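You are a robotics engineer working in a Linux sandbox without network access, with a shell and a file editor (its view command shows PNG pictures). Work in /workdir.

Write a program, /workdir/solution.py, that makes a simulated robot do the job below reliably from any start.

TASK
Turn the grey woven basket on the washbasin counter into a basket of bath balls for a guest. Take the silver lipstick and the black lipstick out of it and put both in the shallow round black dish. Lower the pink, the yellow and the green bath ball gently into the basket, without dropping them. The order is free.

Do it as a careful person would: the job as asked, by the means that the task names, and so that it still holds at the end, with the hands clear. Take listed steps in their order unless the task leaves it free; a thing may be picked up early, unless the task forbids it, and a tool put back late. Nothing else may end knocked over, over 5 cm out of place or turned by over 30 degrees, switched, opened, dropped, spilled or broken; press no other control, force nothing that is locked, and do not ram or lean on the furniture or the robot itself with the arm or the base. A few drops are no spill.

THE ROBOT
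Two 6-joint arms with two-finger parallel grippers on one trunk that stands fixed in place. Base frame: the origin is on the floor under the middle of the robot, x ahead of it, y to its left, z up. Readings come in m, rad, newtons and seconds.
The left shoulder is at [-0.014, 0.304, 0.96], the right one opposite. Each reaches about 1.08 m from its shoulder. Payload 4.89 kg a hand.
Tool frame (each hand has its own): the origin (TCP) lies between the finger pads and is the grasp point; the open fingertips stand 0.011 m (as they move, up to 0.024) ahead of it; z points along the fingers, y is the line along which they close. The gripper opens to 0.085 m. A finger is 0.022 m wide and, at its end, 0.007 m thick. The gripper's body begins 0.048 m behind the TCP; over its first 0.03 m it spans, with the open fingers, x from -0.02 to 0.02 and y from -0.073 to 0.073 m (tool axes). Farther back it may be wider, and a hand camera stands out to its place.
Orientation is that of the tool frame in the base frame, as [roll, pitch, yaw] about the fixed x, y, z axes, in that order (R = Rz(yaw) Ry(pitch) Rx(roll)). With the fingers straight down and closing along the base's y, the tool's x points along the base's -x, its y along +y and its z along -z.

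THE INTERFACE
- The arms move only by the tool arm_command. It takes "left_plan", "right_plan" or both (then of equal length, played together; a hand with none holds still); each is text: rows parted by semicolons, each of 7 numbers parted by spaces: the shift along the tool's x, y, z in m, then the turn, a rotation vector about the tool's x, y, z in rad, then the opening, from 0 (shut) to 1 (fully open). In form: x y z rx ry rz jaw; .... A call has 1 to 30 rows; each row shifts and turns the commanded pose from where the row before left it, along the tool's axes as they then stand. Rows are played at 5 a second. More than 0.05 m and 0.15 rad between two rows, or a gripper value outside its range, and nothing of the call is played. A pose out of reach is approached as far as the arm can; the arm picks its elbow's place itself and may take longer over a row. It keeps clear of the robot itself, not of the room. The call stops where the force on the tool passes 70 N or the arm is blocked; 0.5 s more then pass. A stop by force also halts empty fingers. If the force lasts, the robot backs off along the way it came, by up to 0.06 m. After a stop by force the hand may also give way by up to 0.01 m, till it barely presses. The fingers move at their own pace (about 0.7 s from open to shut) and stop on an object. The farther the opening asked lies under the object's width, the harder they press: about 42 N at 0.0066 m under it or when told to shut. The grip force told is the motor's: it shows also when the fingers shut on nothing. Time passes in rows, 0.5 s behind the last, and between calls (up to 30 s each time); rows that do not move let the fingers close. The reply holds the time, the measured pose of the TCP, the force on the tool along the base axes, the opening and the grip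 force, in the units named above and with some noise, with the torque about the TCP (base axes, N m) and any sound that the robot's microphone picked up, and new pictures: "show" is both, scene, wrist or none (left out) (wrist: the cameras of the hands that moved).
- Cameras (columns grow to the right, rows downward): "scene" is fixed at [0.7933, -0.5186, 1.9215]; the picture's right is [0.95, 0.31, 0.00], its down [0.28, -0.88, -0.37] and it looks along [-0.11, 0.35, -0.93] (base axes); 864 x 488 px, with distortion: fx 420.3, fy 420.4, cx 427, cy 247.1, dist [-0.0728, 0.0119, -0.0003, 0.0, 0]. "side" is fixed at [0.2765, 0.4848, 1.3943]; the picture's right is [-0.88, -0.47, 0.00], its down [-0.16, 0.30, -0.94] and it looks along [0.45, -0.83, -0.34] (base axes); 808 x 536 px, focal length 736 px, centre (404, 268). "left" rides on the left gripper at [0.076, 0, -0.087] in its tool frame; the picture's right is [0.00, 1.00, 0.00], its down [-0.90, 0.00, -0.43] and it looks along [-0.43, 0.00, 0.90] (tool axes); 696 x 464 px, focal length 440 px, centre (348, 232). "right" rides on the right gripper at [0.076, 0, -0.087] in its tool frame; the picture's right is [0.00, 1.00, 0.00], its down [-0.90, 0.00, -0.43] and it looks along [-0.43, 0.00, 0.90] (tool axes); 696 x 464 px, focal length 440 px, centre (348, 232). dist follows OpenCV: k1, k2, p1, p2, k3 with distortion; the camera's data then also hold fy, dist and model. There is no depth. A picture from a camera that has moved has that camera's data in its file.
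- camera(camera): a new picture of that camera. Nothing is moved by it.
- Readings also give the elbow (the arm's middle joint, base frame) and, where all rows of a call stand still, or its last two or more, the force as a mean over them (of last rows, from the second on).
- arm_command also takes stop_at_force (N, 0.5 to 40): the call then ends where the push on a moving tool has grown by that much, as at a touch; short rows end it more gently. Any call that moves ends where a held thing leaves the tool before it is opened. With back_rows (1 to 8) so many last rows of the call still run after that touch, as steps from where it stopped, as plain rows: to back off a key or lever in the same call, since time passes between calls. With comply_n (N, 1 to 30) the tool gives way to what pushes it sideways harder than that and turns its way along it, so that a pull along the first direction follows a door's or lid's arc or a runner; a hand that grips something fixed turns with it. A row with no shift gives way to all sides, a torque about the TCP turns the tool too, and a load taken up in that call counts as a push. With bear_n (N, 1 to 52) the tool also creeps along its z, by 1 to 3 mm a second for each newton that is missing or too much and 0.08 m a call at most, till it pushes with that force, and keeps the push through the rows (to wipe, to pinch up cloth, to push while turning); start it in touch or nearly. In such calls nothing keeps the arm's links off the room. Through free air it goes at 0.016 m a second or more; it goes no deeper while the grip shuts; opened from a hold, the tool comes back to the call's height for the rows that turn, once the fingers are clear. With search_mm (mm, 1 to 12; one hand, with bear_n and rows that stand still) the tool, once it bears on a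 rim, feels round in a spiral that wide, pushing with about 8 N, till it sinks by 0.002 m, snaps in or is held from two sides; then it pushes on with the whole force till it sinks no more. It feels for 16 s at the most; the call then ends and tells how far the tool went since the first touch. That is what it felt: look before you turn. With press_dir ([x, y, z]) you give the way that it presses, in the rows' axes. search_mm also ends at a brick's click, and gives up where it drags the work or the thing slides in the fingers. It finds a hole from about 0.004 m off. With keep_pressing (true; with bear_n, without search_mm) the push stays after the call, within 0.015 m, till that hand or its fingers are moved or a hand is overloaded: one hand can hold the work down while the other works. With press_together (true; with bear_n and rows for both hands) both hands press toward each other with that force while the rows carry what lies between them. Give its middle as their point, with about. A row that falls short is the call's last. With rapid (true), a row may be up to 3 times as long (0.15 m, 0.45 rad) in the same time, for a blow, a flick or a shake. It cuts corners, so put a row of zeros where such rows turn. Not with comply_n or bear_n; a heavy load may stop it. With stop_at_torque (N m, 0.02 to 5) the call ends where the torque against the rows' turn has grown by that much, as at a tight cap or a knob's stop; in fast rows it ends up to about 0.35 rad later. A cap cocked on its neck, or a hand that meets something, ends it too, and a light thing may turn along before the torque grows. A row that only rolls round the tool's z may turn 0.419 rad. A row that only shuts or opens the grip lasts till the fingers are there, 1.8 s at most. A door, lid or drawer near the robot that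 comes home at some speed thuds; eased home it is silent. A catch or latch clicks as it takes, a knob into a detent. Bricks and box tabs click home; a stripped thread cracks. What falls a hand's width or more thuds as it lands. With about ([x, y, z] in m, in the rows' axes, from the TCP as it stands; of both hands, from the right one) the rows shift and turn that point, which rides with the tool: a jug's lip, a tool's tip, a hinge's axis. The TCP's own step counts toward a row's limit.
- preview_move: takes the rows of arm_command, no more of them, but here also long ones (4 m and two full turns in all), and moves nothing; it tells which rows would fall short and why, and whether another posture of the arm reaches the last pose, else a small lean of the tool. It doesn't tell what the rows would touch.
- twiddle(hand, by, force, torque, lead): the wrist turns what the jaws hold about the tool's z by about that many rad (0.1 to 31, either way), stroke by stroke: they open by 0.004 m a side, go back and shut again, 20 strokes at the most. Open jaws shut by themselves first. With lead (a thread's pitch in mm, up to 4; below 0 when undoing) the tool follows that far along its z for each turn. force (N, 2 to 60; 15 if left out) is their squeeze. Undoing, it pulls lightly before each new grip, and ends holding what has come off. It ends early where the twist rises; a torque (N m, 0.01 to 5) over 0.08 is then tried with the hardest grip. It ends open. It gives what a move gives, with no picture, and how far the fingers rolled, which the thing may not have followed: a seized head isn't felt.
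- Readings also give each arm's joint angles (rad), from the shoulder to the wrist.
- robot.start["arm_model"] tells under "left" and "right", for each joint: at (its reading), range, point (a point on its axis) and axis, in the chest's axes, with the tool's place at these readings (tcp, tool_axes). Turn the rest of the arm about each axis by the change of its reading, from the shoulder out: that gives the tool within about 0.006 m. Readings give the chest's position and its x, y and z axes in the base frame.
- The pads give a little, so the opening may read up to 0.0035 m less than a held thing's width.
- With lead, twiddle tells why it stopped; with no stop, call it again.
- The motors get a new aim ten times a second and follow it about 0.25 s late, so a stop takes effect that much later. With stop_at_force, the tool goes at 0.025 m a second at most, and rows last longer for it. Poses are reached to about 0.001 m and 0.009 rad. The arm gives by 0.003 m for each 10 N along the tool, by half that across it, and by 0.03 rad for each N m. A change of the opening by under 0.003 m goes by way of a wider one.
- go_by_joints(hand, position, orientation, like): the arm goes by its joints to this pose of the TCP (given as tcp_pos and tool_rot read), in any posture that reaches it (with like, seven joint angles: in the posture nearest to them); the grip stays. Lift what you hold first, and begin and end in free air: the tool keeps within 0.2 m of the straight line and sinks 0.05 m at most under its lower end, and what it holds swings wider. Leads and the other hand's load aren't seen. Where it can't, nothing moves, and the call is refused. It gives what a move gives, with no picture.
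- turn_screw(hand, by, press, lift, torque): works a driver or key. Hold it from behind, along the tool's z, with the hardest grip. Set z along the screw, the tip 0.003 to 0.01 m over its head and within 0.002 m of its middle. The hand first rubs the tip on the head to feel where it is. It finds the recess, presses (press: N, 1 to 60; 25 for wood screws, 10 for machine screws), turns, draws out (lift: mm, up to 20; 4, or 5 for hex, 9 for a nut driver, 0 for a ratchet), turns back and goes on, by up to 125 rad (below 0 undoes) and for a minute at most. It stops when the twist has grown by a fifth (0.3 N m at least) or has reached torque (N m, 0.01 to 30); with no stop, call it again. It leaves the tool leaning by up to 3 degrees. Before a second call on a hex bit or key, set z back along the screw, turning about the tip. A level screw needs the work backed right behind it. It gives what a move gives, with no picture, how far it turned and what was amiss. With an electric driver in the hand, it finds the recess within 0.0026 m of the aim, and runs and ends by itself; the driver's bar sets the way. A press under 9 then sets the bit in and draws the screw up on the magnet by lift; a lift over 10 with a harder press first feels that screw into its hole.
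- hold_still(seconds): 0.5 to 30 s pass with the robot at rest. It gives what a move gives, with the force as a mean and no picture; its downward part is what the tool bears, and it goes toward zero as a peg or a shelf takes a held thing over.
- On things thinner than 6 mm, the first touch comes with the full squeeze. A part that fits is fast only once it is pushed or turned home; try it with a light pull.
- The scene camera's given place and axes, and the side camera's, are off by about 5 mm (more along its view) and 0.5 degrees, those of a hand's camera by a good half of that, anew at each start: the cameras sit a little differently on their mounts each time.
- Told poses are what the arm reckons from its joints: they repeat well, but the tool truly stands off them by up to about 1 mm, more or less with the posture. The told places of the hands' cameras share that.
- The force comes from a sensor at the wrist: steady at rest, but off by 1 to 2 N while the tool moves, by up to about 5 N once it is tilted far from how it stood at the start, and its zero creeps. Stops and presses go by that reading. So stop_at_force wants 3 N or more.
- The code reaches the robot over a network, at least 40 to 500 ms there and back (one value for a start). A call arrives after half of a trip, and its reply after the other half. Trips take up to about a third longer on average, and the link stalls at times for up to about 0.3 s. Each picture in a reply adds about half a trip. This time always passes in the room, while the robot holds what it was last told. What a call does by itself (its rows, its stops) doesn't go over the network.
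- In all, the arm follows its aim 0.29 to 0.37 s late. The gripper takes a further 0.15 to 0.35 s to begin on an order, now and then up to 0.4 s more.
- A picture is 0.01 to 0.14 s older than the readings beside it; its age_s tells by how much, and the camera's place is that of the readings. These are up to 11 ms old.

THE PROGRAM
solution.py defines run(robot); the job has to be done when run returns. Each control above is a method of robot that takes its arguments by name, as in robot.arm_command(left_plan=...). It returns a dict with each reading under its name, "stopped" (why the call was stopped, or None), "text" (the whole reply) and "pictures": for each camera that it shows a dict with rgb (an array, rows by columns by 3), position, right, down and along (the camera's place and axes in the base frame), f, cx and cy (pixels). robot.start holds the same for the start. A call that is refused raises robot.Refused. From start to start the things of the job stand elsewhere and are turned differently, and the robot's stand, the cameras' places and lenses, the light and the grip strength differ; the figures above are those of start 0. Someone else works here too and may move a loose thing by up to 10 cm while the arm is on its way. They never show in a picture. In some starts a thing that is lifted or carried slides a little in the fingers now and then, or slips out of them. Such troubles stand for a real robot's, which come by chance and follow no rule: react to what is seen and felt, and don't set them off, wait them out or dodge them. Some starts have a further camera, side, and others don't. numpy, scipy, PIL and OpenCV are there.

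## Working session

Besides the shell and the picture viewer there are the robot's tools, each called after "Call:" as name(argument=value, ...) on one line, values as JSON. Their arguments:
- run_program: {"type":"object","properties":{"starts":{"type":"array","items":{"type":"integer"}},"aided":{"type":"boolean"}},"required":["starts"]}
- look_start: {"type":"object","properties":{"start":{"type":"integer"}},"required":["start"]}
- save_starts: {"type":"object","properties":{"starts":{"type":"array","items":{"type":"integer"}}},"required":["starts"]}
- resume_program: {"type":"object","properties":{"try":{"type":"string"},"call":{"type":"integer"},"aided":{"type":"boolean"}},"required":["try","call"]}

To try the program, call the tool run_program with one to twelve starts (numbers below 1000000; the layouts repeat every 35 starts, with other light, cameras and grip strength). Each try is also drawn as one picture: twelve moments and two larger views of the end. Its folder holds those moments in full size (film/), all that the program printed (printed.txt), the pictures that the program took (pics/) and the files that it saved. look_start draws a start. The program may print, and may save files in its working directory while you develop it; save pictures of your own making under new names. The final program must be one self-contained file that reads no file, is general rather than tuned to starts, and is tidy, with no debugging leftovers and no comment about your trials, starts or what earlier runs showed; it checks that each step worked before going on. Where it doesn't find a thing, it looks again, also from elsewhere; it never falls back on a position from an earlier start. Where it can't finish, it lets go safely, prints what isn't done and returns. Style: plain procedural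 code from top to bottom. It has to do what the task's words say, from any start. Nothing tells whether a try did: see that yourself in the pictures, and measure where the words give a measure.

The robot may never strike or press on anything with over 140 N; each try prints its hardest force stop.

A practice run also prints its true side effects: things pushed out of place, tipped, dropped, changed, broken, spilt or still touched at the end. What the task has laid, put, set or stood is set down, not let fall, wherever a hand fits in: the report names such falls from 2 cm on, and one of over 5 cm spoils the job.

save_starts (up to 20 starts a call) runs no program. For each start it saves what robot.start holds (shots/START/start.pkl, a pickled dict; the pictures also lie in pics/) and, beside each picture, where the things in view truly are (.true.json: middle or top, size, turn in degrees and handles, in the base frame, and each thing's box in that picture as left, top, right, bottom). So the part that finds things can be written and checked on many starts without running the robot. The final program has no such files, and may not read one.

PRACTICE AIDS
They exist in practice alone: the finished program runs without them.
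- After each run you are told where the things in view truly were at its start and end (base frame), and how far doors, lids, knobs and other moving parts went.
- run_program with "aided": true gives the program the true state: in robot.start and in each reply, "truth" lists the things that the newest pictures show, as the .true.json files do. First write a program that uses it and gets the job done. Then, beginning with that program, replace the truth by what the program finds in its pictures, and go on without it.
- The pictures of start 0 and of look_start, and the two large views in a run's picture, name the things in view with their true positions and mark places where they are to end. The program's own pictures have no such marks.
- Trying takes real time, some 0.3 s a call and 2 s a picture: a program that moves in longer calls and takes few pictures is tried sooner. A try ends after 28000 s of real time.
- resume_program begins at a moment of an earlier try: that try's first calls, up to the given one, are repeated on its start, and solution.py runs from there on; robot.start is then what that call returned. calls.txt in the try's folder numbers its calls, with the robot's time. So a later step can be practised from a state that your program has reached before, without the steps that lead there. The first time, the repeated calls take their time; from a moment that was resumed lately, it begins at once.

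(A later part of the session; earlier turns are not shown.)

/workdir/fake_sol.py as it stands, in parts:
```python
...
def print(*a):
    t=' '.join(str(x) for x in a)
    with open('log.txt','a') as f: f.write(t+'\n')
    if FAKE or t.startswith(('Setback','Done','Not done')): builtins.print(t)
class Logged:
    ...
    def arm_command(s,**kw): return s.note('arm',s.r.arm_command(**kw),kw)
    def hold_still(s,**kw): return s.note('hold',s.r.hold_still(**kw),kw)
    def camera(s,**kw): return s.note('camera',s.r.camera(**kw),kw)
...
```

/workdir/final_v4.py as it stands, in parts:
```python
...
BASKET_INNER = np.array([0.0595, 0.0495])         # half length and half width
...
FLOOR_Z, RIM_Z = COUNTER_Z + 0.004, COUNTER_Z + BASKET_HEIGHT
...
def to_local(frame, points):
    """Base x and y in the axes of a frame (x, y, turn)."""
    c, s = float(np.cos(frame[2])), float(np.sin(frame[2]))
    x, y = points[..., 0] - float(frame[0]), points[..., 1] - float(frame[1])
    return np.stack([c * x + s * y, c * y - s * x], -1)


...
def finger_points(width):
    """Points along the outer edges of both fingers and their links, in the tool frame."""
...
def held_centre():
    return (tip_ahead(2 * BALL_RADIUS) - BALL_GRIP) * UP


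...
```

```bash
cd /workdir && cat src/e_task.py
```

```text
# ---------------------------------------------------------------- the job

def sticks_to_move(job):
    return [stick for stick in job.sticks if not in_dish(job, stick.mean(0))]


def balls_to_move(job):
    return [colour for colour, ball in job.balls.items() if not in_basket(job, ball)]


def look_at(job, target, distance):
    """Take a hand camera to a clear pose over the target, a new one each time, and look; with none, look from here."""
    turns = hand_turns(combinations(headings(24), np.radians([-15, 0, 15]), np.radians([-30, -15, 0, 15, 30])))
    sight = turns @ unit(np.array([-0.33, 0.0, 0.94]))
    cameras = target - distance * sight
    places = cameras - turns @ CAMERA_PLACE
    cost = 3 * np.arccos(-sight[:, 2]) + sum(np.linalg.norm(cameras - view, axis=-1) < 0.06 for view in job.views)
    views = []
    for hand in [job.hand] if job.load else job.arms:
        slack, gap = clearance(job, hand, places, turns, job.width[hand], load=job.load.spheres if job.load else ())
        slack[gap <= 0.02] = -1
        views.append(choice(hand, places, turns, cost + strain(job, hand, places, turns, slack)))
    view = min(views, key=lambda option: option.cost)
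    if np.isfinite(view.cost):
        job.views = job.views[-3:] + [view.place + view.turn @ CAMERA_PLACE]
        take_over(job, view.hand)
        travel(job, view.place, view.turn)
    look(job)


def missing(job):
    """Names of the things whose place is not known."""
    held = job.load.colour or "lipstick" if job.load else None
    names = [name for name in ("basket", "dish") if getattr(job, name) is None]
    names += [colour + " bath ball" for colour in COLOURS if colour not in job.balls and colour != held]
    return names + ["lipstick"] * (2 - len(job.sticks) - (held == "lipstick"))


def post_unsure(job):
    return job.dish is not None and np.ptp(job.posts, axis=0).max() > 0.015


def survey(job):
    """Look over the counter, from more and more places while something is missing or unsure."""
    job.surveying = True
    for number, (u, v, distance) in enumerate(SURVEY_POINTS):
        look_at(job, at_height(to_base(job.counter, (u, v)), COUNTER_Z), distance)
        if job.basket is not None and "lipstick" in missing(job):
            look_at(job, at_height(job.basket, RIM_Z), 0.16 if number % 2 else 0.22)
        if job.dish is not None and ("lipstick" in missing(job) or post_unsure(job)):
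            look_at(job, at_height(job.dish, COUNTER_Z + POST_HEIGHT / 2), 0.24)
        if not (missing(job) or job.doubt or post_unsure(job)):
            break
    job.surveying, job.unfound = False, len(missing(job))


def hover_over(job, plan, pose=None):
    """Go over the planned pose, look and plan anew, until the new plan is near the spot that was looked at.

    The fingers narrow before the move and widen after it, where there is known to be room for that.
    Returns the pose, or None if the look shows that there is nothing to do.
    """
    pose, before = pose or plan(), None
    for looks in range(5):
        if pose is None:
            return None
        take_over(job, pose.hand)
        if not job.load and job.width[job.hand] > pose.opening:
            set_opening(job, pose.opening)
        travel(job, at_height(pose.place + pose.entry, pose.hover), pose.turn)
        if not job.load and job.width[job.hand] < pose.opening:
            set_opening(job, pose.opening)
        if before and pose.hand == before.hand and apart(pose.place, before.place) < 0.02 * looks:
            return pose
        look(job)
        if job.basket is None or job.dish is None:
            break
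        before, pose = pose, plan()
    raise Setback("the things are not where they were")


def lower(job, *places):
    """Go down by way of these places, slowly to the last, until a touch; returns the height left over it."""
    for place in places:
        slow = place is places[-1]
        if move(job, place, step=0.002 if slow else 0.005, touch=3 if slow else 4):
            break
    return job.aim[job.hand][0][2] - places[-1][2]


def rise(job, height):
    """Go straight up to a height, slowly at first."""
    place = job.aim[job.hand][0]
    if place[2] < height - 0.04:
        move(job, place + 0.03 * UP, step=0.008)
    if place[2] < height - 0.001:
        move(job, at_height(place, height), step=0.02)


def holding(job):
    return abs(opening_read(job) - job.load.width) < 0.008


def at_fingertips(job, grasp):
    """Whether a ball just gripped reads narrow, or narrows during a short lift; then it is back on the counter."""
    gripped = opening_read(job)
    if gripped < 2 * BALL_RADIUS - 0.0024:
        return True
    move(job, grasp.place + 0.01 * UP, step=0.004)
    if opening_read(job) > gripped - 0.001:
        return False
    lower(job, grasp.place)
    return True


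def pick_up(job, plan):
    """Grip a thing and lift it. A ball that sits at the very fingertips is first gripped anew, deeper."""
    grasp = hover_over(job, lambda: plan(job))
    if lower(job, grasp.place + 0.004 * UP, grasp.place) > 0.002:
        raise Setback("the fingers met something on the way down")
    job.load = grasp.load
    set_opening(job, 0.0)
    if job.load.colour and holding(job) and at_fingertips(job, grasp):
        set_opening(job, grasp.opening)
        move(job, grasp.place + 0.003 * grasp.turn[:, 2], step=0.002, touch=3)
        set_opening(job, 0.0)
    if not holding(job):
        job.load = None
        set_opening(job, grasp.opening)
        raise Setback("the grip missed")
    job.sticks = [stick for stick in job.sticks if stick is not job.load.source]
    job.balls.pop(job.load.colour, None)
    rise(job, job.load.carry)


def let_go(job, opening):
    """Open the hand, note where the thing was left, and draw the hand up."""
    place, turn = job.aim[job.hand]
    if job.load.colour:
        job.balls[job.load.colour] = at_height(place + turn @ job.load.spheres[0, :3], FLOOR_Z + BALL_MIDDLE)
    else:
        job.sticks.append(place + job.load.ends @ turn.T)
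    job.load = None
    set_opening(job, opening)
    rise(job, EMPTY_HOVER)


def put_stick(job):
    """Lower the lipstick until it touches, and let go only if that is at the height planned."""
    pose = hover_over(job, lambda: cheapest([plan_stick_place(job, job.hand, job.load)], "set the lipstick down"))
    dish = job.dish
    touched = move(job, pose.place + 0.02 * UP, step=0.005, touch=4)
    if not touched and in_dish(job, pose.place):
        look(job)
        if job.dish is None or apart(job.dish, dish) > 0.008:
            raise Setback("the dish has moved")
    if not touched:
        touched = move(job, pose.place - (0.01 + 0.008 * len(job.failed_poses)) * UP, step=0.002, touch=3)
    if not touched or job.aim[job.hand][0][2] > pose.place[2] + 0.018:
        raise Setback("the lipstick did not come to rest where it should")
    let_go(job, pose.opening)
    look(job)


def put_ball(job):
    """Lower the ball into the basket as far as the fingers fit, and let go only if it is near the floor."""
    pose = hover_over(job, lambda: cheapest([basket_place(job, job.hand, job.load.up)], "lower the ball"))
    to_rim = RIM_Z - FLOOR_Z - BALL_MIDDLE - pose.lift
    depth = 0.004 if pose.lift < 0.002 else 0.001
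    way = [pose.place + max(to_rim - 0.03, 0.004) * UP, pose.place - depth * UP]
    if pose.entry.any():
        way.insert(0, pose.place + pose.entry + max(to_rim - 0.006, 0.008) * UP)
    lift = lower(job, *way) + pose.lift - depth
    if lift > min(max(0.015, pose.lift + 0.004) + 0.003 * len(job.failed_poses), 0.046):
        raise Setback("the ball could not be lowered nearer than %.0f mm to the basket's floor" % (1000 * lift))
    let_go(job, pose.opening)
    look_at(job, at_height(job.basket, RIM_Z), 0.2)


def make_room(job, push):
    """Push a ball in the basket toward a corner, and look where it has come to lie."""
    job.pushes += 1
    push = hover_over(job, lambda: plan_push(job), push)
    if push is None:
        return
    if lower(job, push.place + 0.004 * UP, push.place) > 0.002:
        raise Setback("the fingers met something in the basket")
    move(job, push.place + push.shift, step=0.003, touch=7)
    push.ball += job.aim[job.hand][0] - push.place - 0.003 * unit(push.shift)
    move(job, job.aim[job.hand][0] - 0.002 * unit(push.shift))
    rise(job, push.hover)
    look_at(job, at_height(job.basket, RIM_Z), 0.2)


def shift_basket(job, shift):
    """Slide the basket by its wall, unless a closer look shows that the way is not free."""
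    job.slides += 1
    grasp = hover_over(job, lambda: rim_grasp(job, shift, leeway=0.002))
    if grasp is None:
        return
    if lower(job, grasp.place + 0.004 * UP, grasp.place) > 0.002:
        raise Setback("the fingers met something at the basket's wall")
    if set_opening(job, 0.0) > 0.001:
        move(job, grasp.place + shift + 0.001 * UP, step=0.003, touch=12)
    made = at_height(job.aim[job.hand][0] - grasp.place, 0)
    for thing in [*job.sticks, *job.balls.values()]:
        thing += made * np.all(in_basket(job, thing))
    if job.basket_home is None:
        job.basket_home = job.basket
    job.basket = job.basket + made
    set_opening(job, grasp.opening)
    rise(job, grasp.hover)
    look_at(job, at_height(job.basket, RIM_Z), 0.22)


def next_step(job):
    """Do what comes next, going by what was last seen. Tells whether there was anything to do."""
    balls_first = len(job.failed_poses) > 3 and balls_to_move(job) and not sticks_in_basket(job)
    if job.surveying or len(missing(job)) > job.unfound:
        survey(job)
    elif job.basket is None or job.dish is None:
        raise Setback("the basket or the dish is not to be seen")
    elif job.load:
        (put_ball if job.load.colour else put_stick)(job)
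    elif len(job.failed_poses) > 1 and job.slides < 5 and (shift := plan_clearing(job)) is not None:
        shift_basket(job, shift)
    elif balls_to_move(job) and job.slides < 3 and (shift := plan_shift(job)) is not None:
        shift_basket(job, shift)
    elif sticks_to_move(job) and not balls_first:
        pick_up(job, plan_stick)
    elif balls_to_move(job) and job.pushes < 6 and (push := plan_push(job)):
        make_room(job, push)
    elif balls_to_move(job):
        pick_up(job, plan_ball)
    elif (shift := plan_return(job)) is not None:
        shift_basket(job, shift)
    else:
        survey(job)
        return bool(sticks_to_move(job) or balls_to_move(job)) or plan_return(job) is not None
    return True


def recover(job, setback):
    """After a setback: find out whether the load is still held, and draw the hand up."""
    print("Setback:", setback)
    job.failed_poses.append(job.goal or job.aim[job.hand])
    job.surveying = True
    job.reading = job.robot.hold_still(seconds=1.0)
    if job.load and not holding(job):
        print("Setback: the hand has lost what it held")
        job.load = None
    try:
        rise(job, job.load.carry if job.load else EMPTY_HOVER)
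    except Setback as further:
        print("Setback:", further)


def begin(robot):
    start = robot.start
    arms = {hand: read_arm(start, hand) for hand in ("right", "left")}
    arms = {hand: arm for hand, arm in arms.items() if starts_as_modelled(start, hand, arm)}
    home = {hand: measured_pose(start, hand) for hand in arms}
    resting = {"right": resting_spheres(start, "left"), "left": resting_spheres(start, "right")}
    return SimpleNamespace(
        robot=robot, reading=start, hand=next(iter(arms), None), arms=arms, home=home, aim=dict(home), goal=None,
        resting=resting, width=dict.fromkeys(arms, FULL_OPENING), load=None, failed_poses=[], pushes=0, slides=0,
        mountings={}, whites={hand: [] for hand in arms}, views=[], surveying=True, unfound=0, counter=None,
        doubt=0.025, basket=None, basket_home=None, dish=None, posts=[], post_votes=None, balls={}, sticks=[],
        sightings=[])


def set_aside(job):
    """Put what is held down on a free part of the counter."""
    spots = to_base(job.counter, combinations(np.arange(-0.48, -0.2, 0.04), np.arange(-0.32, -0.05, 0.04)))
    pose = cheapest([set_down_pose(job, job.hand, job.load, job.load.up, spots, COUNTER_Z)], "set the load aside")
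    travel(job, at_height(pose.place, pose.hover), pose.turn)
    lower(job, pose.place + 0.01 * UP, pose.place - 0.008 * UP)
    let_go(job, pose.opening)


def finish(job):
    """Leave the hands empty and clear of the counter, and say what is not done."""
    for attempt in range(4):
        try:
            if job.load:
                set_aside(job)
            while attempt < 2 and (shift := plan_return(job)) is not None:
                shift_basket(job, shift)
            travel(job, *job.home[job.hand])
            break
        except Setback as setback:
            recover(job, setback)
    undone = ["the %s was not found" % name for name in missing(job)]
    undone += ["a lipstick is not in the dish" for _ in sticks_to_move(job)]
    undone += ["the %s bath ball is not in the basket" % colour for colour in balls_to_move(job)]
    undone += ["the basket is not back in its place"] * bool(basket_displaced(job))
    undone += ["the hand still holds something"] * bool(job.load)
    if undone:
        print("Not done:", "; ".join(undone))
    else:
        print("Done: the lipsticks are in the dish, the balls in the basket.")


def run(robot):
    job = begin(robot)
    first_look(job)
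    if job.counter is None or not job.arms:
        reason = "no camera shows the washbasin counter" if job.arms else "neither arm starts in a usable posture"
        print("Not done: %s, so nothing was moved." % reason)
        return
    for _ in range(60):
        held = job.load
        try:
            if len(job.failed_poses) > 7 or not next_step(job):
                break
            if held and not job.load:
                job.failed_poses, job.pushes, job.slides = [], 0, 0
        except Setback as setback:
            recover(job, setback)
    finish(job)
```

```bash
cd /workdir && ls runs/038_start10501 && cat runs/038_start10501/printed.txt && wc -l runs/038_start10501/calls.txt && cut -c1-220 runs/038_start10501/calls.txt | sed -n 1,200p
```

```text
calls.txt
film
film.png
pics
printed.txt
solution.py
Setback: the ball could not be lowered nearer than 66 mm to the basket's floor
Done: the lipsticks are in the dish, the balls in the basket.
145 runs/038_start10501/calls.txt
1 1.2 s camera
2 6.6 s arm_command
3 6.8 s camera
4 15.6 s arm_command
5 17.2 s arm_command
6 17.4 s camera
7 19.5 s arm_command
8 19.7 s camera
9 22.3 s arm_command
10 22.6 s camera
11 28.3 s arm_command
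12 34.4 s arm_command
13 34.6 s camera
14 38.1 s arm_command
15 41.2 s arm_command
16 42.4 s arm_command
17 44.1 s arm_command
18 45.7 s arm_command
19 47.4 s arm_command
20 49.5 s arm_command
21 49.7 s camera
22 51.5 s arm_command
23 55.6 s arm_command
24 55.8 s camera
25 59.7 s arm_command
26 61.3 s arm_command
27 63.0 s arm_command
28 64.2 s arm_command
29 64.5 s camera
30 68.4 s arm_command
31 72.1 s arm_command
32 72.3 s camera
33 75.2 s arm_command
34 78.2 s arm_command
35 79.4 s arm_command
36 81.1 s arm_command
37 82.8 s arm_command
38 84.4 s arm_command
39 88.3 s arm_command
40 88.6 s camera
41 90.2 s arm_command
42 94.3 s arm_command
43 94.5 s camera
44 98.4 s arm_command
45 99.9 s arm_command
46 101.5 s arm_command
47 102.8 s arm_command
48 103.0 s camera
49 109.1 s arm_command
50 110.7 s arm_command
51 111.0 s camera
52 113.5 s arm_command
53 118.1 s arm_command
54 119.6 s arm_command
55 121.8 s arm_command
56 123.3 s arm_command
57 124.9 s arm_command
58 126.6 s arm_command
59 128.4 s arm_command
60 128.7 s camera
61 130.5 s arm_command
62 134.7 s arm_command
63 138.9 s arm_command
64 140.6 s arm_command
65 142.2 s arm_command
66 143.9 s arm_command
67 146.4 s arm_command
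68 146.6 s camera
69 150.8 s arm_command
70 152.7 s arm_command
71 152.9 s camera
72 156.2 s arm_command
73 159.8 s arm_command
74 161.1 s arm_command
75 165.1 s arm_command
76 166.2 s arm_command
77 167.8 s arm_command
78 169.3 s arm_command
79 171.6 s arm_command
80 171.8 s camera
81 177.8 s arm_command
82 178.0 s camera
83 180.6 s arm_command
84 184.9 s arm_command
85 186.3 s arm_command
86 188.0 s arm_command
87 189.0 s arm_command
88 190.7 s arm_command
89 192.1 s arm_command
90 197.0 s arm_command
91 197.3 s camera
92 200.7 s arm_command
93 202.7 s arm_command
94 202.9 s camera
95 205.0 s arm_command
96 209.7 s arm_command
97 211.1 s arm_command
98 213.6 s arm_command
99 215.0 s arm_command
100 216.7 s arm_command
101 218.3 s arm_command
102 223.4 s arm_command
103 223.6 s camera
104 225.4 s arm_command
105 229.7 s arm_command
106 232.9 s arm_command
107 234.8 s arm_command
108 236.4 s arm_command
109 237.9 s arm_command
110 242.2 s arm_command
111 242.4 s camera
112 249.2 s arm_command
113 250.9 s arm_command
114 251.2 s camera
115 253.1 s arm_command
116 258.1 s arm_command
117 259.5 s arm_command
118 261.8 s arm_command
119 263.2 s arm_command
120 264.9 s arm_command
121 266.5 s arm_command
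122 269.9 s arm_command
123 270.2 s camera
124 271.9 s arm_command
125 275.0 s arm_command
126 276.7 s hold_still
127 278.3 s arm_command
128 279.4 s arm_command
129 282.5 s arm_command
130 282.7 s camera
131 290.1 s arm_command
132 292.2 s arm_command
133 292.4 s camera
134 294.0 s arm_command
135 297.2 s arm_command
136 299.2 s arm_command
137 302.0 s arm_command
138 303.6 s arm_command
139 305.3 s arm_command
140 306.7 s arm_command
141 312.9 s arm_command
142 313.1 s camera
143 319.1 s arm_command
144 319.4 s camera
145 325.0 s arm_command
```

```bash
cd /workdir && cat t_entry.py && cat dmap.py && cat src/z_log.py && cat build.sh && cat src/a_head.py
```

```text
import sys,glob,re
from dmap import *
import dmap
# for logged put_ball descents: margin of ball and fingers to the TRUE basket wall as they pass the rim
for f in sorted(glob.glob('runs/*/log.txt')):
    run=f[5:-8]
    if int(run[:3])<21: continue
    dmap.BALL_GRIP=.007 if int(run[:3])>=36 else .004
    L=None; lines=open(f).read().split('\n'); mode=None; prev=None; saw=None; done=False
    for k,l in enumerate(lines):
        if l.startswith('== '): mode=l.split()[1]; done=False
        if (m:=re.search(r'saw\[(\d+)\]',l)): saw=int(m[1])
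        m=re.search(r'^#\d+ t.*arm \w (\[.*?\]) (\[.*?\])',l)
        if m and mode=='put_ball' and not done and eval(m[1])[2]<.98:
            done=True; L=L or lk.looks(run); T=[t for t in L[saw]['truth'] or [] if 'woven' in t['name']]
            if not T: continue
            b=[*T[0]['centre'][:2],np.radians(T[0]['yaw'])]; p=np.array(eval(m[1])); R=Rotation.from_euler('xyz',eval(m[2]),degrees=True).as_matrix()
            c=p+R@held_centre(); P=p+finger_points(.05)@R.T; low=P[:,2]<c[2]+.01
            mb=(BASKET_INNER-BALL_RADIUS-np.abs(to_local(b,c))).min(); mf=(BASKET_INNER-np.abs(to_local(b,P[low]))).min(1); i=mf.argmin()
            if 'stopped' in l or mf[i]<.002: print(run,'STOP' if 'stopped' in l else '    ','lift %.0f'%((c[2]-FLOOR_Z-BALL_MIDDLE)*1e3),'ball margin %.1f'%(mb*1e3),'finger margin %.1f at %.0f mm over rim'%(mf[i]*1e3,(P[low][i,2]-RIM_Z)*1e3))
import sys, pickle, time, lk
exec(''.join(open(f'src/{f}.py').read() for f in 'a_head b1_match b2_shapes b3_see c_robot d_plan e_task'.split()))
np.set_printoptions(precision=1,suppress=True,linewidth=200)
def state(run,i):
    l=lk.looks(run)[i]; job=SimpleNamespace(**pickle.loads(l['state'])); job.reading=l['reading']; return job
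if __name__=='__main__':
    job=state(sys.argv[1],int(sys.argv[2])); job.failed_poses=[]; job.load=None
    print('dish',job.dish,'counter',job.counter,'posts',np.round((np.array(job.posts)-job.dish)*1000))
    job.sticks=[]
    g=np.arange(-3,4)*.01; spots=job.dish+combinations(g,g)
    stick=np.array([[.8,.25,FLOOR_Z],[.8,.25,STICK_TOP_Z]])
    for hand in job.arms:
      for lean in np.radians([-56,-50,-44,-38,-32,-26,-18,-10,0,10,18,26,32,38,44,50,56]):
        turn=hand_turns([[0,0,lean]])[0]; place=stick[1]-.011*UP-(tip_ahead(2*STICK_RADIUS)-.011)*turn[:,2]
        load=stick_load(stick,place,turn)
        heading, spot = combinations(headings(72), np.arange(len(spots))).T; spot=spot.astype(int)
        turns = (Rotation.from_euler("z", heading[:, None]) * Rotation.align_vectors([UP], [load.up])[0]).as_matrix()
        lowest = np.min(load.spheres[:, :3] @ load.up - load.spheres[:, 3])
        places = at_height(spots[spot] - (turns @ load.spheres[:, :3].mean(0))[:, :2], DISH_FLOOR_Z - lowest)
        cost = rate(job, hand, places + 0.004 * UP, turns, .03, load.carry, 0.008, load.source, load.spheres).reshape(72,7,7)
        n=np.isfinite(cost).sum(0)
        if n.sum(): print(hand,round(np.degrees(lean)),'n',n.sum(),'min %.1f'%cost.min()); print('\n'.join(' '.join('%2d'%v if v else ' .' for v in r) for r in n[::-1,::-1]))


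import pickle, time, builtins
def print(*a):
    t=' '.join(str(x) for x in a)
    with open('log.txt','a') as f: f.write(t+'\n')
    if FAKE or t.startswith(('Setback','Done','Not done')): builtins.print(t)
class Logged:
    def __init__(s, robot): s.r=robot; s.start=robot.start; s.Refused=robot.Refused; s.n=0; s.log=[]; s.job=None; s.t0=time.process_time()
    def note(s,name,r,kw):
        s.n+=1; j=s.job; h=j.hand if j else 'right'
        if name=='camera':
            p=r['pictures'][kw['camera']]; q=dict(p); q['rgb']=cv2.imencode('.png',p['rgb'])[1]
            s.log.append(dict(call=s.n,camera=kw['camera'],picture=q,truth=r.get('truth'),reading={k:v for k,v in j.reading.items() if k not in('pictures','truth')},
                 state=pickle.dumps({k:getattr(j,k) for k in vars(j) if k not in('robot','reading')})))
            if not FAKE: pickle.dump(s.log,open('looks.pkl','wb'))
            print('#%d camera %s'%(s.n,kw['camera'])); return r
        extra=[l for l in r['text'].split('\n') if not l.startswith(('left_','right_','chest','clock','right joints','left joints'))]
        if VERBOSE or extra: print('#%d t%.1f cpu%.0f'%(s.n,r['clock'],time.process_time()-s.t0),name[:4],h[0],np.round(r[h+'_tcp_pos'],4).tolist(),np.degrees(r[h+'_tool_rot']).round().tolist(),'F',r[h+'_contact_force'],'w',r[h+'_opening'],[e[:110] for e in extra] or '')
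        return r
    def arm_command(s,**kw): return s.note('arm',s.r.arm_command(**kw),kw)
    def hold_still(s,**kw): return s.note('hold',s.r.hold_still(**kw),kw)
    def camera(s,**kw): return s.note('camera',s.r.camera(**kw),kw)
VERBOSE=True; FAKE=False
_begin=begin
def begin(robot):
    w=Logged(robot); job=_begin(w); w.job=job
    if not FAKE: pickle.dump(robot.start,open('start.pkl','wb'))
    return job
def _trace(name):
    f=globals()[name]
    def g(job,*a,**k):
        t=time.process_time()
        if name not in PLANS: print('==',name,*[getattr(x,'__name__','') for x in a])
        r=f(job,*a,**k)
        if name in PLANS and r is not None:
            ang=np.degrees(Rotation.from_matrix(r.turn).as_euler('ZXY' )); b=job.basket
            lean=np.degrees(np.arccos(-r.turn[2,2]*.999999))
            print('   ',name,r.hand,r.place.round(4),'lean %.0f cost %.2f'%(lean,r.cost),'lift %.1f'%(r.lift*1000) if hasattr(r,'lift') else '','fc %.1f'%r.forecast if hasattr(r,'forecast') else '','%.1fs'%(time.process_time()-t))
        return r
    g.__name__=name; globals()[name]=g
_ps=plan_shift
def plan_shift(job):
    t=time.process_time(); g=_ps(job); print('    freedom %d'%np.exp(freedom(job,np.zeros(3))+1e-9),'' if g is None else 'shift %s -> %d'%(to_local((0,0,job.counter[2]),g).round(3),np.exp(freedom(job,g)+1e-9)),'%.0fs'%(time.process_time()-t)); return g
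PLANS=('plan_stick','plan_ball','plan_push','basket_place')
for _n in PLANS+('survey','pick_up','put_stick','put_ball','make_room','shift_basket','recover'): _trace(_n)
_look=look
def look(job):
    t=time.process_time(); _look(job); T=job.robot.log[-1]['truth'] or []; msg=[]
    place=job.aim[job.hand][0]
    for x in T:
        n=x.get('name',x.get('kind','')); c=np.array(x.get('centre',[0,0,0]))
        if 'woven basket' in n and job.basket is not None: msg.append('bk %.0f'%(1e3*apart(job.basket,c)))
        if 'ring dish' in n and job.dish is not None: msg.append('di %.0f'%(1e3*apart(job.dish,c)))
        if 'fizzer' in n and not (job.load and np.linalg.norm(c-place)<.04): msg.append('b %.0f'%min([999]+[1e3*apart(o,c) for o in job.balls.values()]))
        if 'lipstick' in n and not (job.load and np.linalg.norm(c-place)<.06): msg.append('s %.0f'%min([999]+[1e3*apart(o.mean(0),c) for o in job.sticks]))
    print('    saw[%d]'%(len(job.robot.log)-1),' '.join(msg),'posts',len(job.posts),'MISSING %s'%missing(job) if missing(job) else '','doubt' if job.doubt else '','%.1fs'%(time.process_time()-t))
#!/bin/bash
# build.sh final | log | aided
cd /workdir/src
case "$1" in
 aided) cat a_head.py c_robot.py d_plan.py e_task.py z_table.py z_aided.py z_log.py;;
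 log) cat a_head.py b1_match.py b2_shapes.py b3_see.py c_robot.py d_plan.py e_task.py z_log.py;;
 drop) cat a_head.py b1_match.py b2_shapes.py b3_see.py c_robot.py d_plan.py e_task.py z_log.py z_drop.py;;
 *) cat a_head.py b1_match.py b2_shapes.py b3_see.py c_robot.py d_plan.py e_task.py;;
esac > ../${2:-solution.py}
"""Empty the basket of its two lipsticks into the dish, then lower the three bath balls into it.

The counter is found in the fixed camera's picture and the loose things with a hand camera. Each
grasp, set-down and path is chosen by a search that keeps hand and arm clear of the room, and each
is looked at again just before it is made and checked afterwards. Lengths are in m, angles in rad.
"""
from functools import lru_cache
from types import SimpleNamespace

import cv2
import numpy as np
from scipy.optimize import linear_sum_assignment
from scipy.sparse.csgraph import dijkstra
from scipy.spatial.distance import cdist
from scipy.spatial.transform import Rotation

UP = np.array([0.0, 0.0, 1.0])

# The furniture, in the counter's own frame: the origin is its back corner at the side wall,
# u points toward the mirror, v toward the side wall, and heights count from its top.
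COUNTER_Z = 0.85
COUNTER_SIZE = (0.516, 0.98)
BASIN_MIDDLE, BASIN_RADII, BASIN_RIM = (-0.256, -0.489), (0.238, 0.270), 0.02
KEEP_OUT = np.array([
    [[0.0, -2.0, -1.0], [1.0, 2.0, 2.0]],         # mirror wall
    [[-0.36, 0.0, -1.0], [1.0, 2.0, 2.0]],        # side wall
    [[-1.2, -2.0, -1.0], [1.0, -0.96, 2.0]],      # far wall
    [[-0.555, 0.0, -1.0], [0.0, 2.0, 0.235]],     # shelf
    [[-0.48, -0.01, 0.22], [0.0, 2.0, 0.45]],     # what stands on the shelf
    [[-0.88, 0.10, 0.48], [0.0, 2.0, 2.0]],       # water heater
    [[-0.09, -0.33, 0.0], [0.0, 0.0, 0.195]],     # toiletries along the mirror
    [[-0.21, -0.53, 0.0], [0.0, -0.45, 0.13]],    # tap
], np.float32)

# The things of the job.
BASKET_INNER = np.array([0.0595, 0.0495])         # half length and half width
BASKET_WALL, BASKET_HEIGHT = 0.0037, 0.088
FLOOR_Z, RIM_Z = COUNTER_Z + 0.004, COUNTER_Z + BASKET_HEIGHT
DISH_RADIUS, DISH_HEIGHT, POST_RADIUS, POST_HEIGHT = 0.0545, 0.022, 0.0045, 0.125
POST_PLACES = DISH_RADIUS * np.c_[np.cos(np.radians(range(0, 360, 3))), np.sin(np.radians(range(0, 360, 3)))]
BALL_RADIUS, BALL_MIDDLE = 0.025, 0.022           # a ball stands on a small flat
BALL_PROFILE = ((-1, -0.6, -0.35, 0, 0.33, 0.6, 1), (0.024, 0.0277, 0.0271, 0.0248, 0.0238, 0.0248, 0.024))
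STICK_RADIUS, STICK_LENGTH, CAP_RADIUS, CAP_LENGTH = 0.0105, 0.072, 0.0102, 0.044
STICK_TOP_Z = FLOOR_Z + STICK_LENGTH
STICK_SPACING = 0.031                             # nearer than this, the square bases of two lipsticks may touch
DISH_FLOOR_Z = COUNTER_Z + 0.005
BALL_TINTS = {"pink": (0.07, -0.17), "yellow": (-0.02, 0.08), "green": (-0.17, -0.045)}      # log R/G and G/B
COLOURS = tuple(BALL_TINTS)
SPOTS = (np.arange(-17, 18) * 0.002, np.arange(-12, 13) * 0.002)      # places for a ball along and across the basket
CORNER_SPOTS = np.array([(1, 1), (1, -1), (-1, 1), (-1, -1)]) * (BASKET_INNER - BALL_RADIUS)
SURVEY_POINTS = [(-0.29, -0.14, 0.44), (-0.16, -0.15, 0.32), (-0.42, -0.13, 0.3), (-0.4, -0.35, 0.4), (-0.3, -0.8, 0.4)]

BLURS = (1, 1.6, 3, 6)                            # edges are matched at these tolerances, in pixels
GLARE = np.log(238)                               # a brighter pixel has lost its tint

# The hand.
FULL_OPENING = 0.085
CAMERA_PLACE = np.array([0.076, 0.0, -0.087])
STICK_OPENINGS, BALL_OPENINGS = (0.034, 0.028), (0.07, 0.06)
RELEASE_OPENING, RIM_OPENING = 0.054, 0.018
BALL_GRIP = 0.007                                 # how far the fingertips reach past a ball's middle
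EMPTY_HOVER, BALL_HOVER, STICK_HOVER = RIM_Z + 0.045, RIM_Z + 0.065, RIM_Z + 0.09
LIFT_STEP = 0.00025                               # heights over the basket's floor are tabulated in these steps
LOW_LIFT, HIGH_LIFT = 0.025, 0.039                # heights of letting go: what counts as low, and the most to plan on
ROOMY, SMALL_SHIFT = 450, 0.04                    # ways to let go that are plenty; a shift that needn't be undone
ROOM_MARGIN, ARM_MARGIN, PATH_MARGIN = 0.008, 0.012, 0.008


class Setback(Exception):
    """A step did not work out; the job looks again and goes on from what it sees."""


def unit(v):
    return v / np.linalg.norm(v, axis=-1, keepdims=True)


def at_height(xy, z):
    xy = np.asarray(xy, float)[..., :2]
    return np.concatenate([xy, np.broadcast_to(np.asarray(z, float)[..., None], xy.shape[:-1] + (1,))], -1)


def apart(a, b):
    """Distance as seen from above."""
    return np.linalg.norm(np.asarray(a)[..., :2] - np.asarray(b)[..., :2], axis=-1)


def to_local(frame, points):
    """Base x and y in the axes of a frame (x, y, turn)."""
    c, s = float(np.cos(frame[2])), float(np.sin(frame[2]))
    x, y = points[..., 0] - float(frame[0]), points[..., 1] - float(frame[1])
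    return np.stack([c * x + s * y, c * y - s * x], -1)


def to_base(frame, points):
    c, s = np.cos(frame[2]), np.sin(frame[2])
    points = np.asarray(points, float)
    x, y = points[..., 0], points[..., 1]
    return np.stack([frame[0] + c * x - s * y, frame[1] + s * x + c * y], -1)


def combinations(*values):
    return np.stack(np.meshgrid(*values, indexing="ij"), -1).reshape(-1, len(values))


def ring(count):
    angles = np.arange(count) * 2 * np.pi / count
    return np.stack([np.cos(angles), np.sin(angles)], -1)


def stands(stick):
    """Whether a lipstick, given by its bottom and its top, is upright."""
    return stick[1, 2] - stick[0, 2] > 0.9 * STICK_LENGTH


def in_basket(job, point):
    return job.basket is not None and np.all(np.abs(to_local(job.basket, point)) < BASKET_INNER + BASKET_WALL / 2, -1)


def sticks_in_basket(job):
    return any(in_basket(job, stick.mean(0)) for stick in job.sticks)


def in_dish(job, point):
    return job.dish is not None and apart(point, job.dish) < DISH_RADIUS - 0.008
```

```bash
cd /workdir && cat > solution.py <<'EOF'
import pickle, cv2
def run(robot):
    s = robot.start
    print(s["text"])
    out = {"start": {k: v for k, v in s.items() if k != "pictures"}}
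    r = robot.hold_still(seconds=0.5)
    print(r["text"])
    for cam in ("left", "right", "scene"):
        r = robot.camera(camera=cam)
        out[cam] = r
        for t in r.get("truth") or []:
            if any(w in t["name"] for w in ("woven", "fizzer")):
                print(cam, t)
    pickle.dump(out, open("probe.pkl", "wb"))
EOF
```

```text
(no output)
```

Call:
resume_program(try="038_start10501", call=125, aided=true)

```text
start 10501: the program ran to its end; ended at 277 s after 4 calls; force stops 0; side effects: fizzer is still touched; picture: runs/039_start10501/film.png
truly, at the start (base frame, m): lipstick middle [0.808, -0.322, 0.887], turned -112.0 degrees; ring dish middle [0.92, -0.437, 0.912], turned -135.0 degrees; lipstick middle [0.755, -0.324, 0.887], turned -112.0 degrees; bath fizzer middle [0.745, -0.102, 0.874], turned -93.0 degrees; woven basket middle [0.794, -0.299, 0.894], turned -122.0 degrees; bath fizzer middle [0.694, -0.165, 0.874], turned -135.0 degrees; bath fizzer middle [0.686, -0.247, 0.874], turned -135.0 degrees
truly, at the end (base frame, m): lipstick middle [0.932, -0.42, 0.888], turned -114.0 degrees; ring dish middle [0.92, -0.437, 0.912], turned -135.0 degrees; lipstick middle [0.895, -0.428, 0.888], turned -14.0 degrees; bath fizzer middle [0.788, -0.275, 0.944], turned -156.0 degrees; woven basket middle [0.794, -0.298, 0.894], turned -122.0 degrees; bath fizzer middle [0.798, -0.324, 0.878], turned 93.0 degrees; bath fizzer middle [0.833, -0.283, 0.878], turned -113.0 degrees; lipstick cap middle [0.895, -0.428, 0.905], turned -14.0 degrees; lipstick cap middle [0.932, -0.42, 0.905], turned -114.0 degrees; squeezed toothpaste tube middle [0.972, -0.319, 0.86], turned -135.0 degrees; squeezed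 toothpaste tube cap middle [1.021, -0.367, 0.867], turned -135.0 degrees; toothbrush middle [0.999, -0.451, 0.946], turned -174.0 degrees; scent refill box middle [0.879, -0.132, 1.169], turned -129.0 degrees; room spray bottle middle [0.839, -0.086, 1.179], turned 155.0 degrees; toothbrush middle [1.033, -0.429, 0.944], turned 43.0 degrees; toothbrush cup middle [1.017, -0.451, 0.908], turned -135.0 degrees
truly, parts that move: soap dispenser pump slides from 0 (shut) to 14 (open) mm: -0 at the start, -0 to -0 on the way, -0 at the end; spray trigger turns from 0 (shut) to 22 (open) degrees: -0 at the start, -0 to -0 on the way, -0 at the end

left_contact_force: [0.0, -0.3, 0.2]
left_mean force: [-0.02, -0.34, 0.37]
left_wrist_torque: [0.07, -0.01, 0.0]
left_opening: 0.0853
left_grasp_force: 0.1
left_joint angles: [0.606, 0.01, 0.0, 1.381, 1.391, 1.569, 0.606]
left_elbow: [0.06, 0.412, 1.3851]
right_tcp_pos: [0.7859, -0.2763, 0.9569]
right_tool_rot: [2.932, 0.004, 2.593]
right_contact_force: [0.1, 0.3, -0.5]
right_mean force: [0.23, 0.45, -0.53]
right_wrist_torque: [-0.05, 0.03, -0.02]
right_opening: 0.0493
right_grasp_force: 28.7
right_joint angles: [-0.047, 0.562, 0.0, 1.365, 2.032, 1.389, 0.51]
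right_elbow: [0.2858, -0.4239, 1.3199]
chest position: [-0.0002, -0.0002, 0.9601]
chest axes: [[1.0, 0.0, 0.0], [0.0, 1.0, 0.0], [0.0, 0.0, 1.0]]
left {'name': 'bath fizzer', 'centre': [0.788, -0.275, 0.944], 'size': [0.05, 0.05, 0.047], 'yaw': -156.0, 'tilt': 38, 'foot_top_z': [0.904, 0.984]}
left {'name': 'woven basket', 'centre': [0.794, -0.298, 0.894], 'size': [0.128, 0.108, 0.088], 'yaw': -122.0, 'tilt': 0, 'foot_top_z': [0.85, 0.938]}
left {'name': 'bath fizzer', 'centre': [0.798, -0.324, 0.878], 'size': [0.05, 0.05, 0.047], 'yaw': 93.0, 'tilt': 0, 'foot_top_z': [0.854, 0.901]}
left {'name': 'bath fizzer', 'centre': [0.833, -0.283, 0.878], 'size': [0.05, 0.05, 0.047], 'yaw': -113.0, 'tilt': 0, 'foot_top_z': [0.854, 0.901]}
right {'name': 'bath fizzer', 'centre': [0.788, -0.275, 0.944], 'size': [0.05, 0.05, 0.047], 'yaw': -156.0, 'tilt': 38, 'foot_top_z': [0.904, 0.984]}
right {'name': 'woven basket', 'centre': [0.794, -0.298, 0.894], 'size': [0.128, 0.108, 0.088], 'yaw': -122.0, 'tilt': 0, 'foot_top_z': [0.85, 0.938]}
right {'name': 'bath fizzer', 'centre': [0.798, -0.324, 0.878], 'size': [0.05, 0.05, 0.047], 'yaw': 93.0, 'tilt': 0, 'foot_top_z': [0.854, 0.901]}
right {'name': 'bath fizzer', 'centre': [0.833, -0.283, 0.878], 'size': [0.05, 0.05, 0.047], 'yaw': -113.0, 'tilt': 0, 'foot_top_z': [0.854, 0.901]}
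scene {'name': 'bath fizzer', 'centre': [0.788, -0.275, 0.944], 'size': [0.05, 0.05, 0.047], 'yaw': -156.0, 'tilt': 38, 'foot_top_z': [0.904, 0.984]}
scene {'name': 'woven basket', 'centre': [0.794, -0.298, 0.894], 'size': [0.128, 0.108, 0.088], 'yaw': -122.0, 'tilt': 0, 'foot_top_z': [0.85, 0.938]}
scene {'name': 'bath fizzer', 'centre': [0.798, -0.324, 0.878], 'size': [0.05, 0.05, 0.047], 'yaw': 93.0, 'tilt': 0, 'foot_top_z': [0.854, 0.901]}
scene {'name': 'bath fizzer', 'centre': [0.833, -0.283, 0.878], 'size': [0.05, 0.05, 0.047], 'yaw': -113.0, 'tilt': 0, 'foot_top_z': [0.854, 0.901]}
```

```bash
cd /workdir && cp final_v4.py solution.py && head -30 runs/039_start10501/printed.txt | cut -c1-200; ls runs/039_start10501 runs/039_start10501/pics; cat > t_probe.py <<'EOF'
from dmap import *
np.set_printoptions(precision=1,suppress=True)
b=[0.794,-0.298,np.radians(-122)]
p=np.array([0.7859,-0.2763,0.9569]); R=Rotation.from_euler('xyz',[2.932,0.004,2.593]).as_matrix()
c=p+R@held_centre(); P=p+finger_points(.05)@R.T
print('ball model',c*1e3,'local',to_local(b,c)*1e3,'true local',to_local(b,np.array([.788,-.275]))*1e3)
low=P[:,2]<RIM_Z+.008
for q in P[low]: print('finger pt local',to_local(b,q)*1e3,'margin',(BASKET_INNER-np.abs(to_local(b,q)))*1e3,'over rim %.1f'%((q[2]-RIM_Z)*1e3))
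EOF
python t_probe.py; sed -n '/def finger_points/,/^def /p;/def tip_ahead/,/^def /p' src/*.py
```

```text
clock: 275.0
left_tcp_pos: [0.3865, 0.0301, 1.2132]
left_tool_rot: [-3.14, -0.002, 3.142]
left_contact_force: [0.2, -0.2, 0.0]
left_wrist_torque: [0.07, 0.02, 0.0]
left_opening: 0.0853
left_grasp_force: 0.1
left_joint angles: [0.606, 0.01, 0.0, 1.381, 1.391, 1.569, 0.606]
left_elbow: [0.06, 0.412, 1.3851]
right_tcp_pos: [0.7859, -0.2764, 0.956]
right_tool_rot: [2.932, 0.004, 2.593]
right_contact_force: [-0.1, 0.0, 0.2]
right_wrist_torque: [-0.03, 0.02, -0.02]
right_opening: 0.0493
right_grasp_force: 28.3
right_joint angles: [-0.047, 0.562, 0.0, 1.365, 2.033, 1.389, 0.51]
right_elbow: [0.2872, -0.424, 1.3201]
right joints allow a turn about the tool's z of: [2.443, -3.491]
chest position: [-0.0001, -0.0002, 0.9601]
chest axes: [[1.0, 0.0, -0.0001], [0.0, 1.0, 0.0], [0.0001, 0.0, 1.0]]
stopped in row 12 (right hand): the force on the tool changed by as much as was asked; the commanded pose now lies on the row's line, as far along as the tool got
clock: 276.2
left_tcp_pos: [0.3864, 0.0302, 1.2132]
left_tool_rot: [-3.14, -0.002, 3.142]
left_contact_force: [0.0, -0.3, 0.2]
left_mean force: [-0.02, -0.34, 0.37]
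left_wrist_torque: [0.07, -0.01, 0.0]
left_opening: 0.0853
left_grasp_force: 0.1
left_joint angles: [0.606, 0.01, 0.0, 1.381, 1.391, 1.569, 0.606]
runs/039_start10501:
calls.txt
film
film.png
pics
printed.txt
probe.pkl
solution.py

runs/039_start10501/pics:
159_left.json
159_left.png
160_right.json
160_right.png
161_scene.json
161_scene.png
ball model [ 787.5 -273.8  943. ] local [-17.1 -18.3] true local [-16.3 -17.3]
finger pt local [21.5 -7. ] margin [38.  42.5] over rim 6.4
finger pt local [20.7 -7. ] margin [38.8 42.5] over rim 3.0
finger pt local [20. -7.] margin [39.5 42.5] over rim -0.3
finger pt local [19.3 -6.9] margin [40.2 42.6] over rim -3.7
finger pt local [16.9 -7. ] margin [42.6 42.5] over rim -5.2
finger pt local [14.6 -7. ] margin [44.9 42.5] over rim -6.8
finger pt local [12.2 -7. ] margin [47.3 42.5] over rim -8.3
finger pt local [ 9. -7.] margin [50.5 42.5] over rim -7.6
finger pt local [ 5.8 -7.1] margin [53.7 42.4] over rim -7.0
finger pt local [-43.1  -7.6] margin [16.4 41.9] over rim 3.4
finger pt local [-46.3  -7.6] margin [13.2 41.9] over rim 4.1
finger pt local [-49.4  -7.7] margin [10.1 41.8] over rim 4.8
finger pt local [-51.   -7.7] margin [ 8.5 41.8] over rim 7.2
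finger pt local [ 21.6 -18. ] margin [37.9 31.5] over rim 6.4
finger pt local [ 20.5 -18. ] margin [39.  31.5] over rim 1.3
finger pt local [ 19.4 -17.9] margin [40.1 31.6] over rim -3.7
finger pt local [ 15.9 -18. ] margin [43.6 31.5] over rim -6.0
finger pt local [ 12.3 -18. ] margin [47.2 31.5] over rim -8.4
finger pt local [-49.3 -18.7] margin [10.2 30.8] over rim 4.8
finger pt local [ 21.7 -29. ] margin [37.8 20.5] over rim 6.3
finger pt local [ 21. -29.] margin [38.5 20.5] over rim 3.0
finger pt local [ 20.2 -29. ] margin [39.3 20.5] over rim -0.4
finger pt local [ 19.5 -28.9] margin [40.  20.6] over rim -3.8
finger pt local [ 17.1 -29. ] margin [42.4 20.5] over rim -5.3
finger pt local [ 14.8 -29. ] margin [44.7 20.5] over rim -6.9
finger pt local [ 12.4 -29. ] margin [47.1 20.5] over rim -8.4
finger pt local [  9.2 -29. ] margin [50.3 20.5] over rim -7.7
finger pt local [  6.  -29.1] margin [53.5 20.4] over rim -7.0
finger pt local [-42.9 -29.6] margin [16.6 19.9] over rim 3.4
finger pt local [-46.  -29.6] margin [13.5 19.9] over rim 4.0
finger pt local [-49.2 -29.7] margin [10.3 19.8] over rim 4.7
finger pt local [-50.8 -29.7] margin [ 8.7 19.8] over rim 7.1
def tip_ahead(width):
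    return 0.0445 - finger_joint(width)[1]


@lru_cache(maxsize=None)
def finger_points(width):
def finger_points(width):
    """Points along the outer edges of both fingers and their links, in the tool frame."""
    side, joint = finger_joint(width)
    swing = np.arcsin(0.037 / 0.0575) - np.arcsin((side - 0.0132) / 0.0575)
    crank = (0.0371 + 0.0315 * np.cos(swing) + 0.0038 * np.sin(swing),
             0.0835 - 0.0315 * np.sin(swing) + 0.0038 * np.cos(swing))
    pad, tip = width / 2, -tip_ahead(width)
    outer = [(0.011, pad, tip), (0.011, pad + 0.0065, tip), (0.011, pad + 0.0125, tip + 0.006),
             (0.011, pad + 0.0125, tip + 0.037), (0.0135, pad + 0.0145, tip + 0.039),
             (0.0135, side + 0.021, joint + 0.001), (0.0135, side + 0.0242, joint + 0.0055), (0.0135, *crank)]
    inner = [(0.0195, side + 0.0055, joint - 0.004), (0.0195, 0.019, 0.074)]
    back = [(0.0, y, h) for _, y, h in outer[1:4]]
    points = []
    for line, spacing in ((outer, 0.0035), (back, 0.006), (inner, 0.012)):
        for a, b in zip(line, line[1:]):
            count = int(np.linalg.norm(np.subtract(a, b)) / spacing) + 1
            points.extend(np.linspace(a, b, count, endpoint=False))
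        points.append(line[-1])
    return np.unique(np.concatenate([np.array(points) * (sx, sy, -1) for sx in (1, -1) for sy in (1, -1)]), axis=0)


def hand_spheres(width):
```

View /workdir/runs/039_start10501/pics/160_right.png

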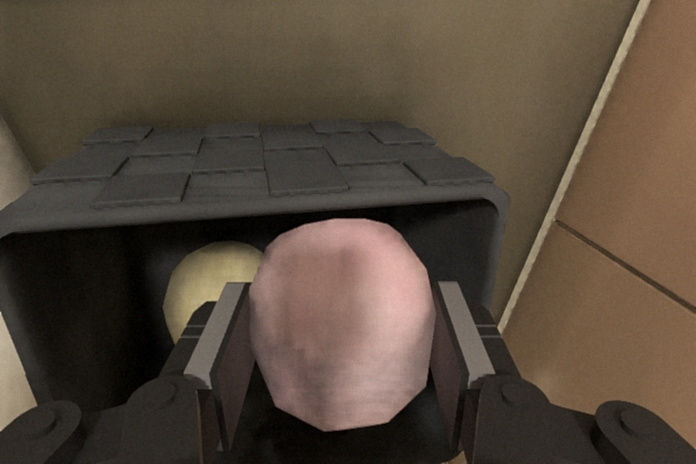

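View /workdir/runs/039_start10501/film.png

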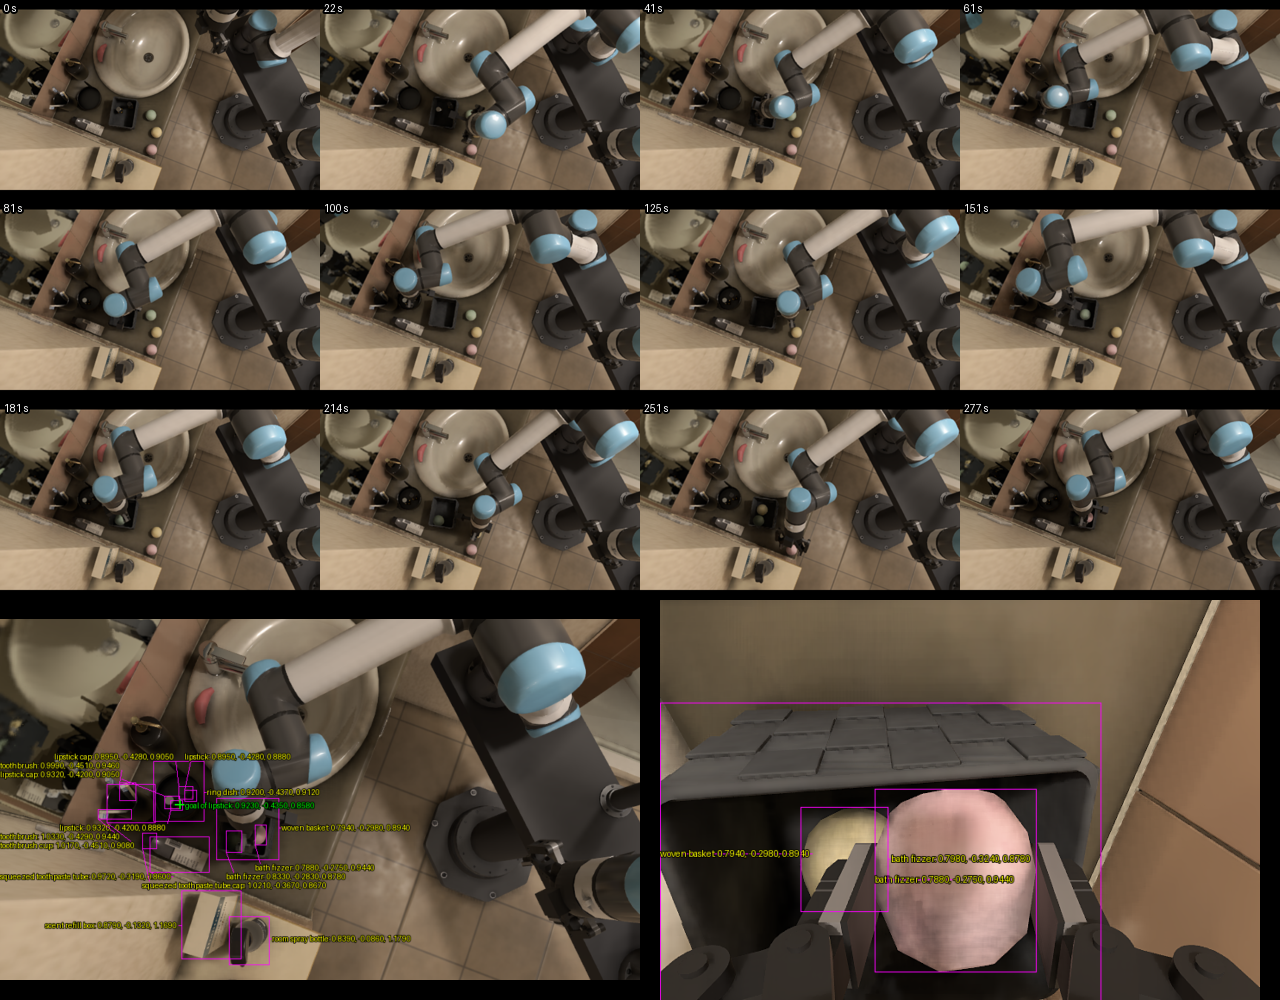

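```bash
cd /workdir && cat > solution.py <<'EOF'
import numpy as np
from scipy.spatial.transform import Rotation
def run(robot):
    s = robot.start
    R = Rotation.from_euler("xyz", s["right_tool_rot"]).as_matrix()
    def go(dz, step, **k):
        n = int(np.ceil(abs(dz) / step)); d = R.T @ np.array([0, 0, dz / n])
        r = robot.arm_command(right_plan="; ".join(["%.6f %.6f %.6f 0 0 0 0" % tuple(d)] * n), **k)
        print("%+.3f" % dz, r["right_tcp_pos"], r["right_contact_force"], r["right_wrist_torque"], r["right_opening"], r["right_grasp_force"], (r["stopped"] or "")[:40])
        return r
    for _ in range(8):
        r = go(-0.003, 0.003, stop_at_force=4)
        if r["stopped"]: break
    for _ in range(3):
        r = go(1.003 - r["right_tcp_pos"][2], 0.01)
        r = go(-0.075, 0.005, stop_at_force=4)
EOF
```

```text
(no output)
```

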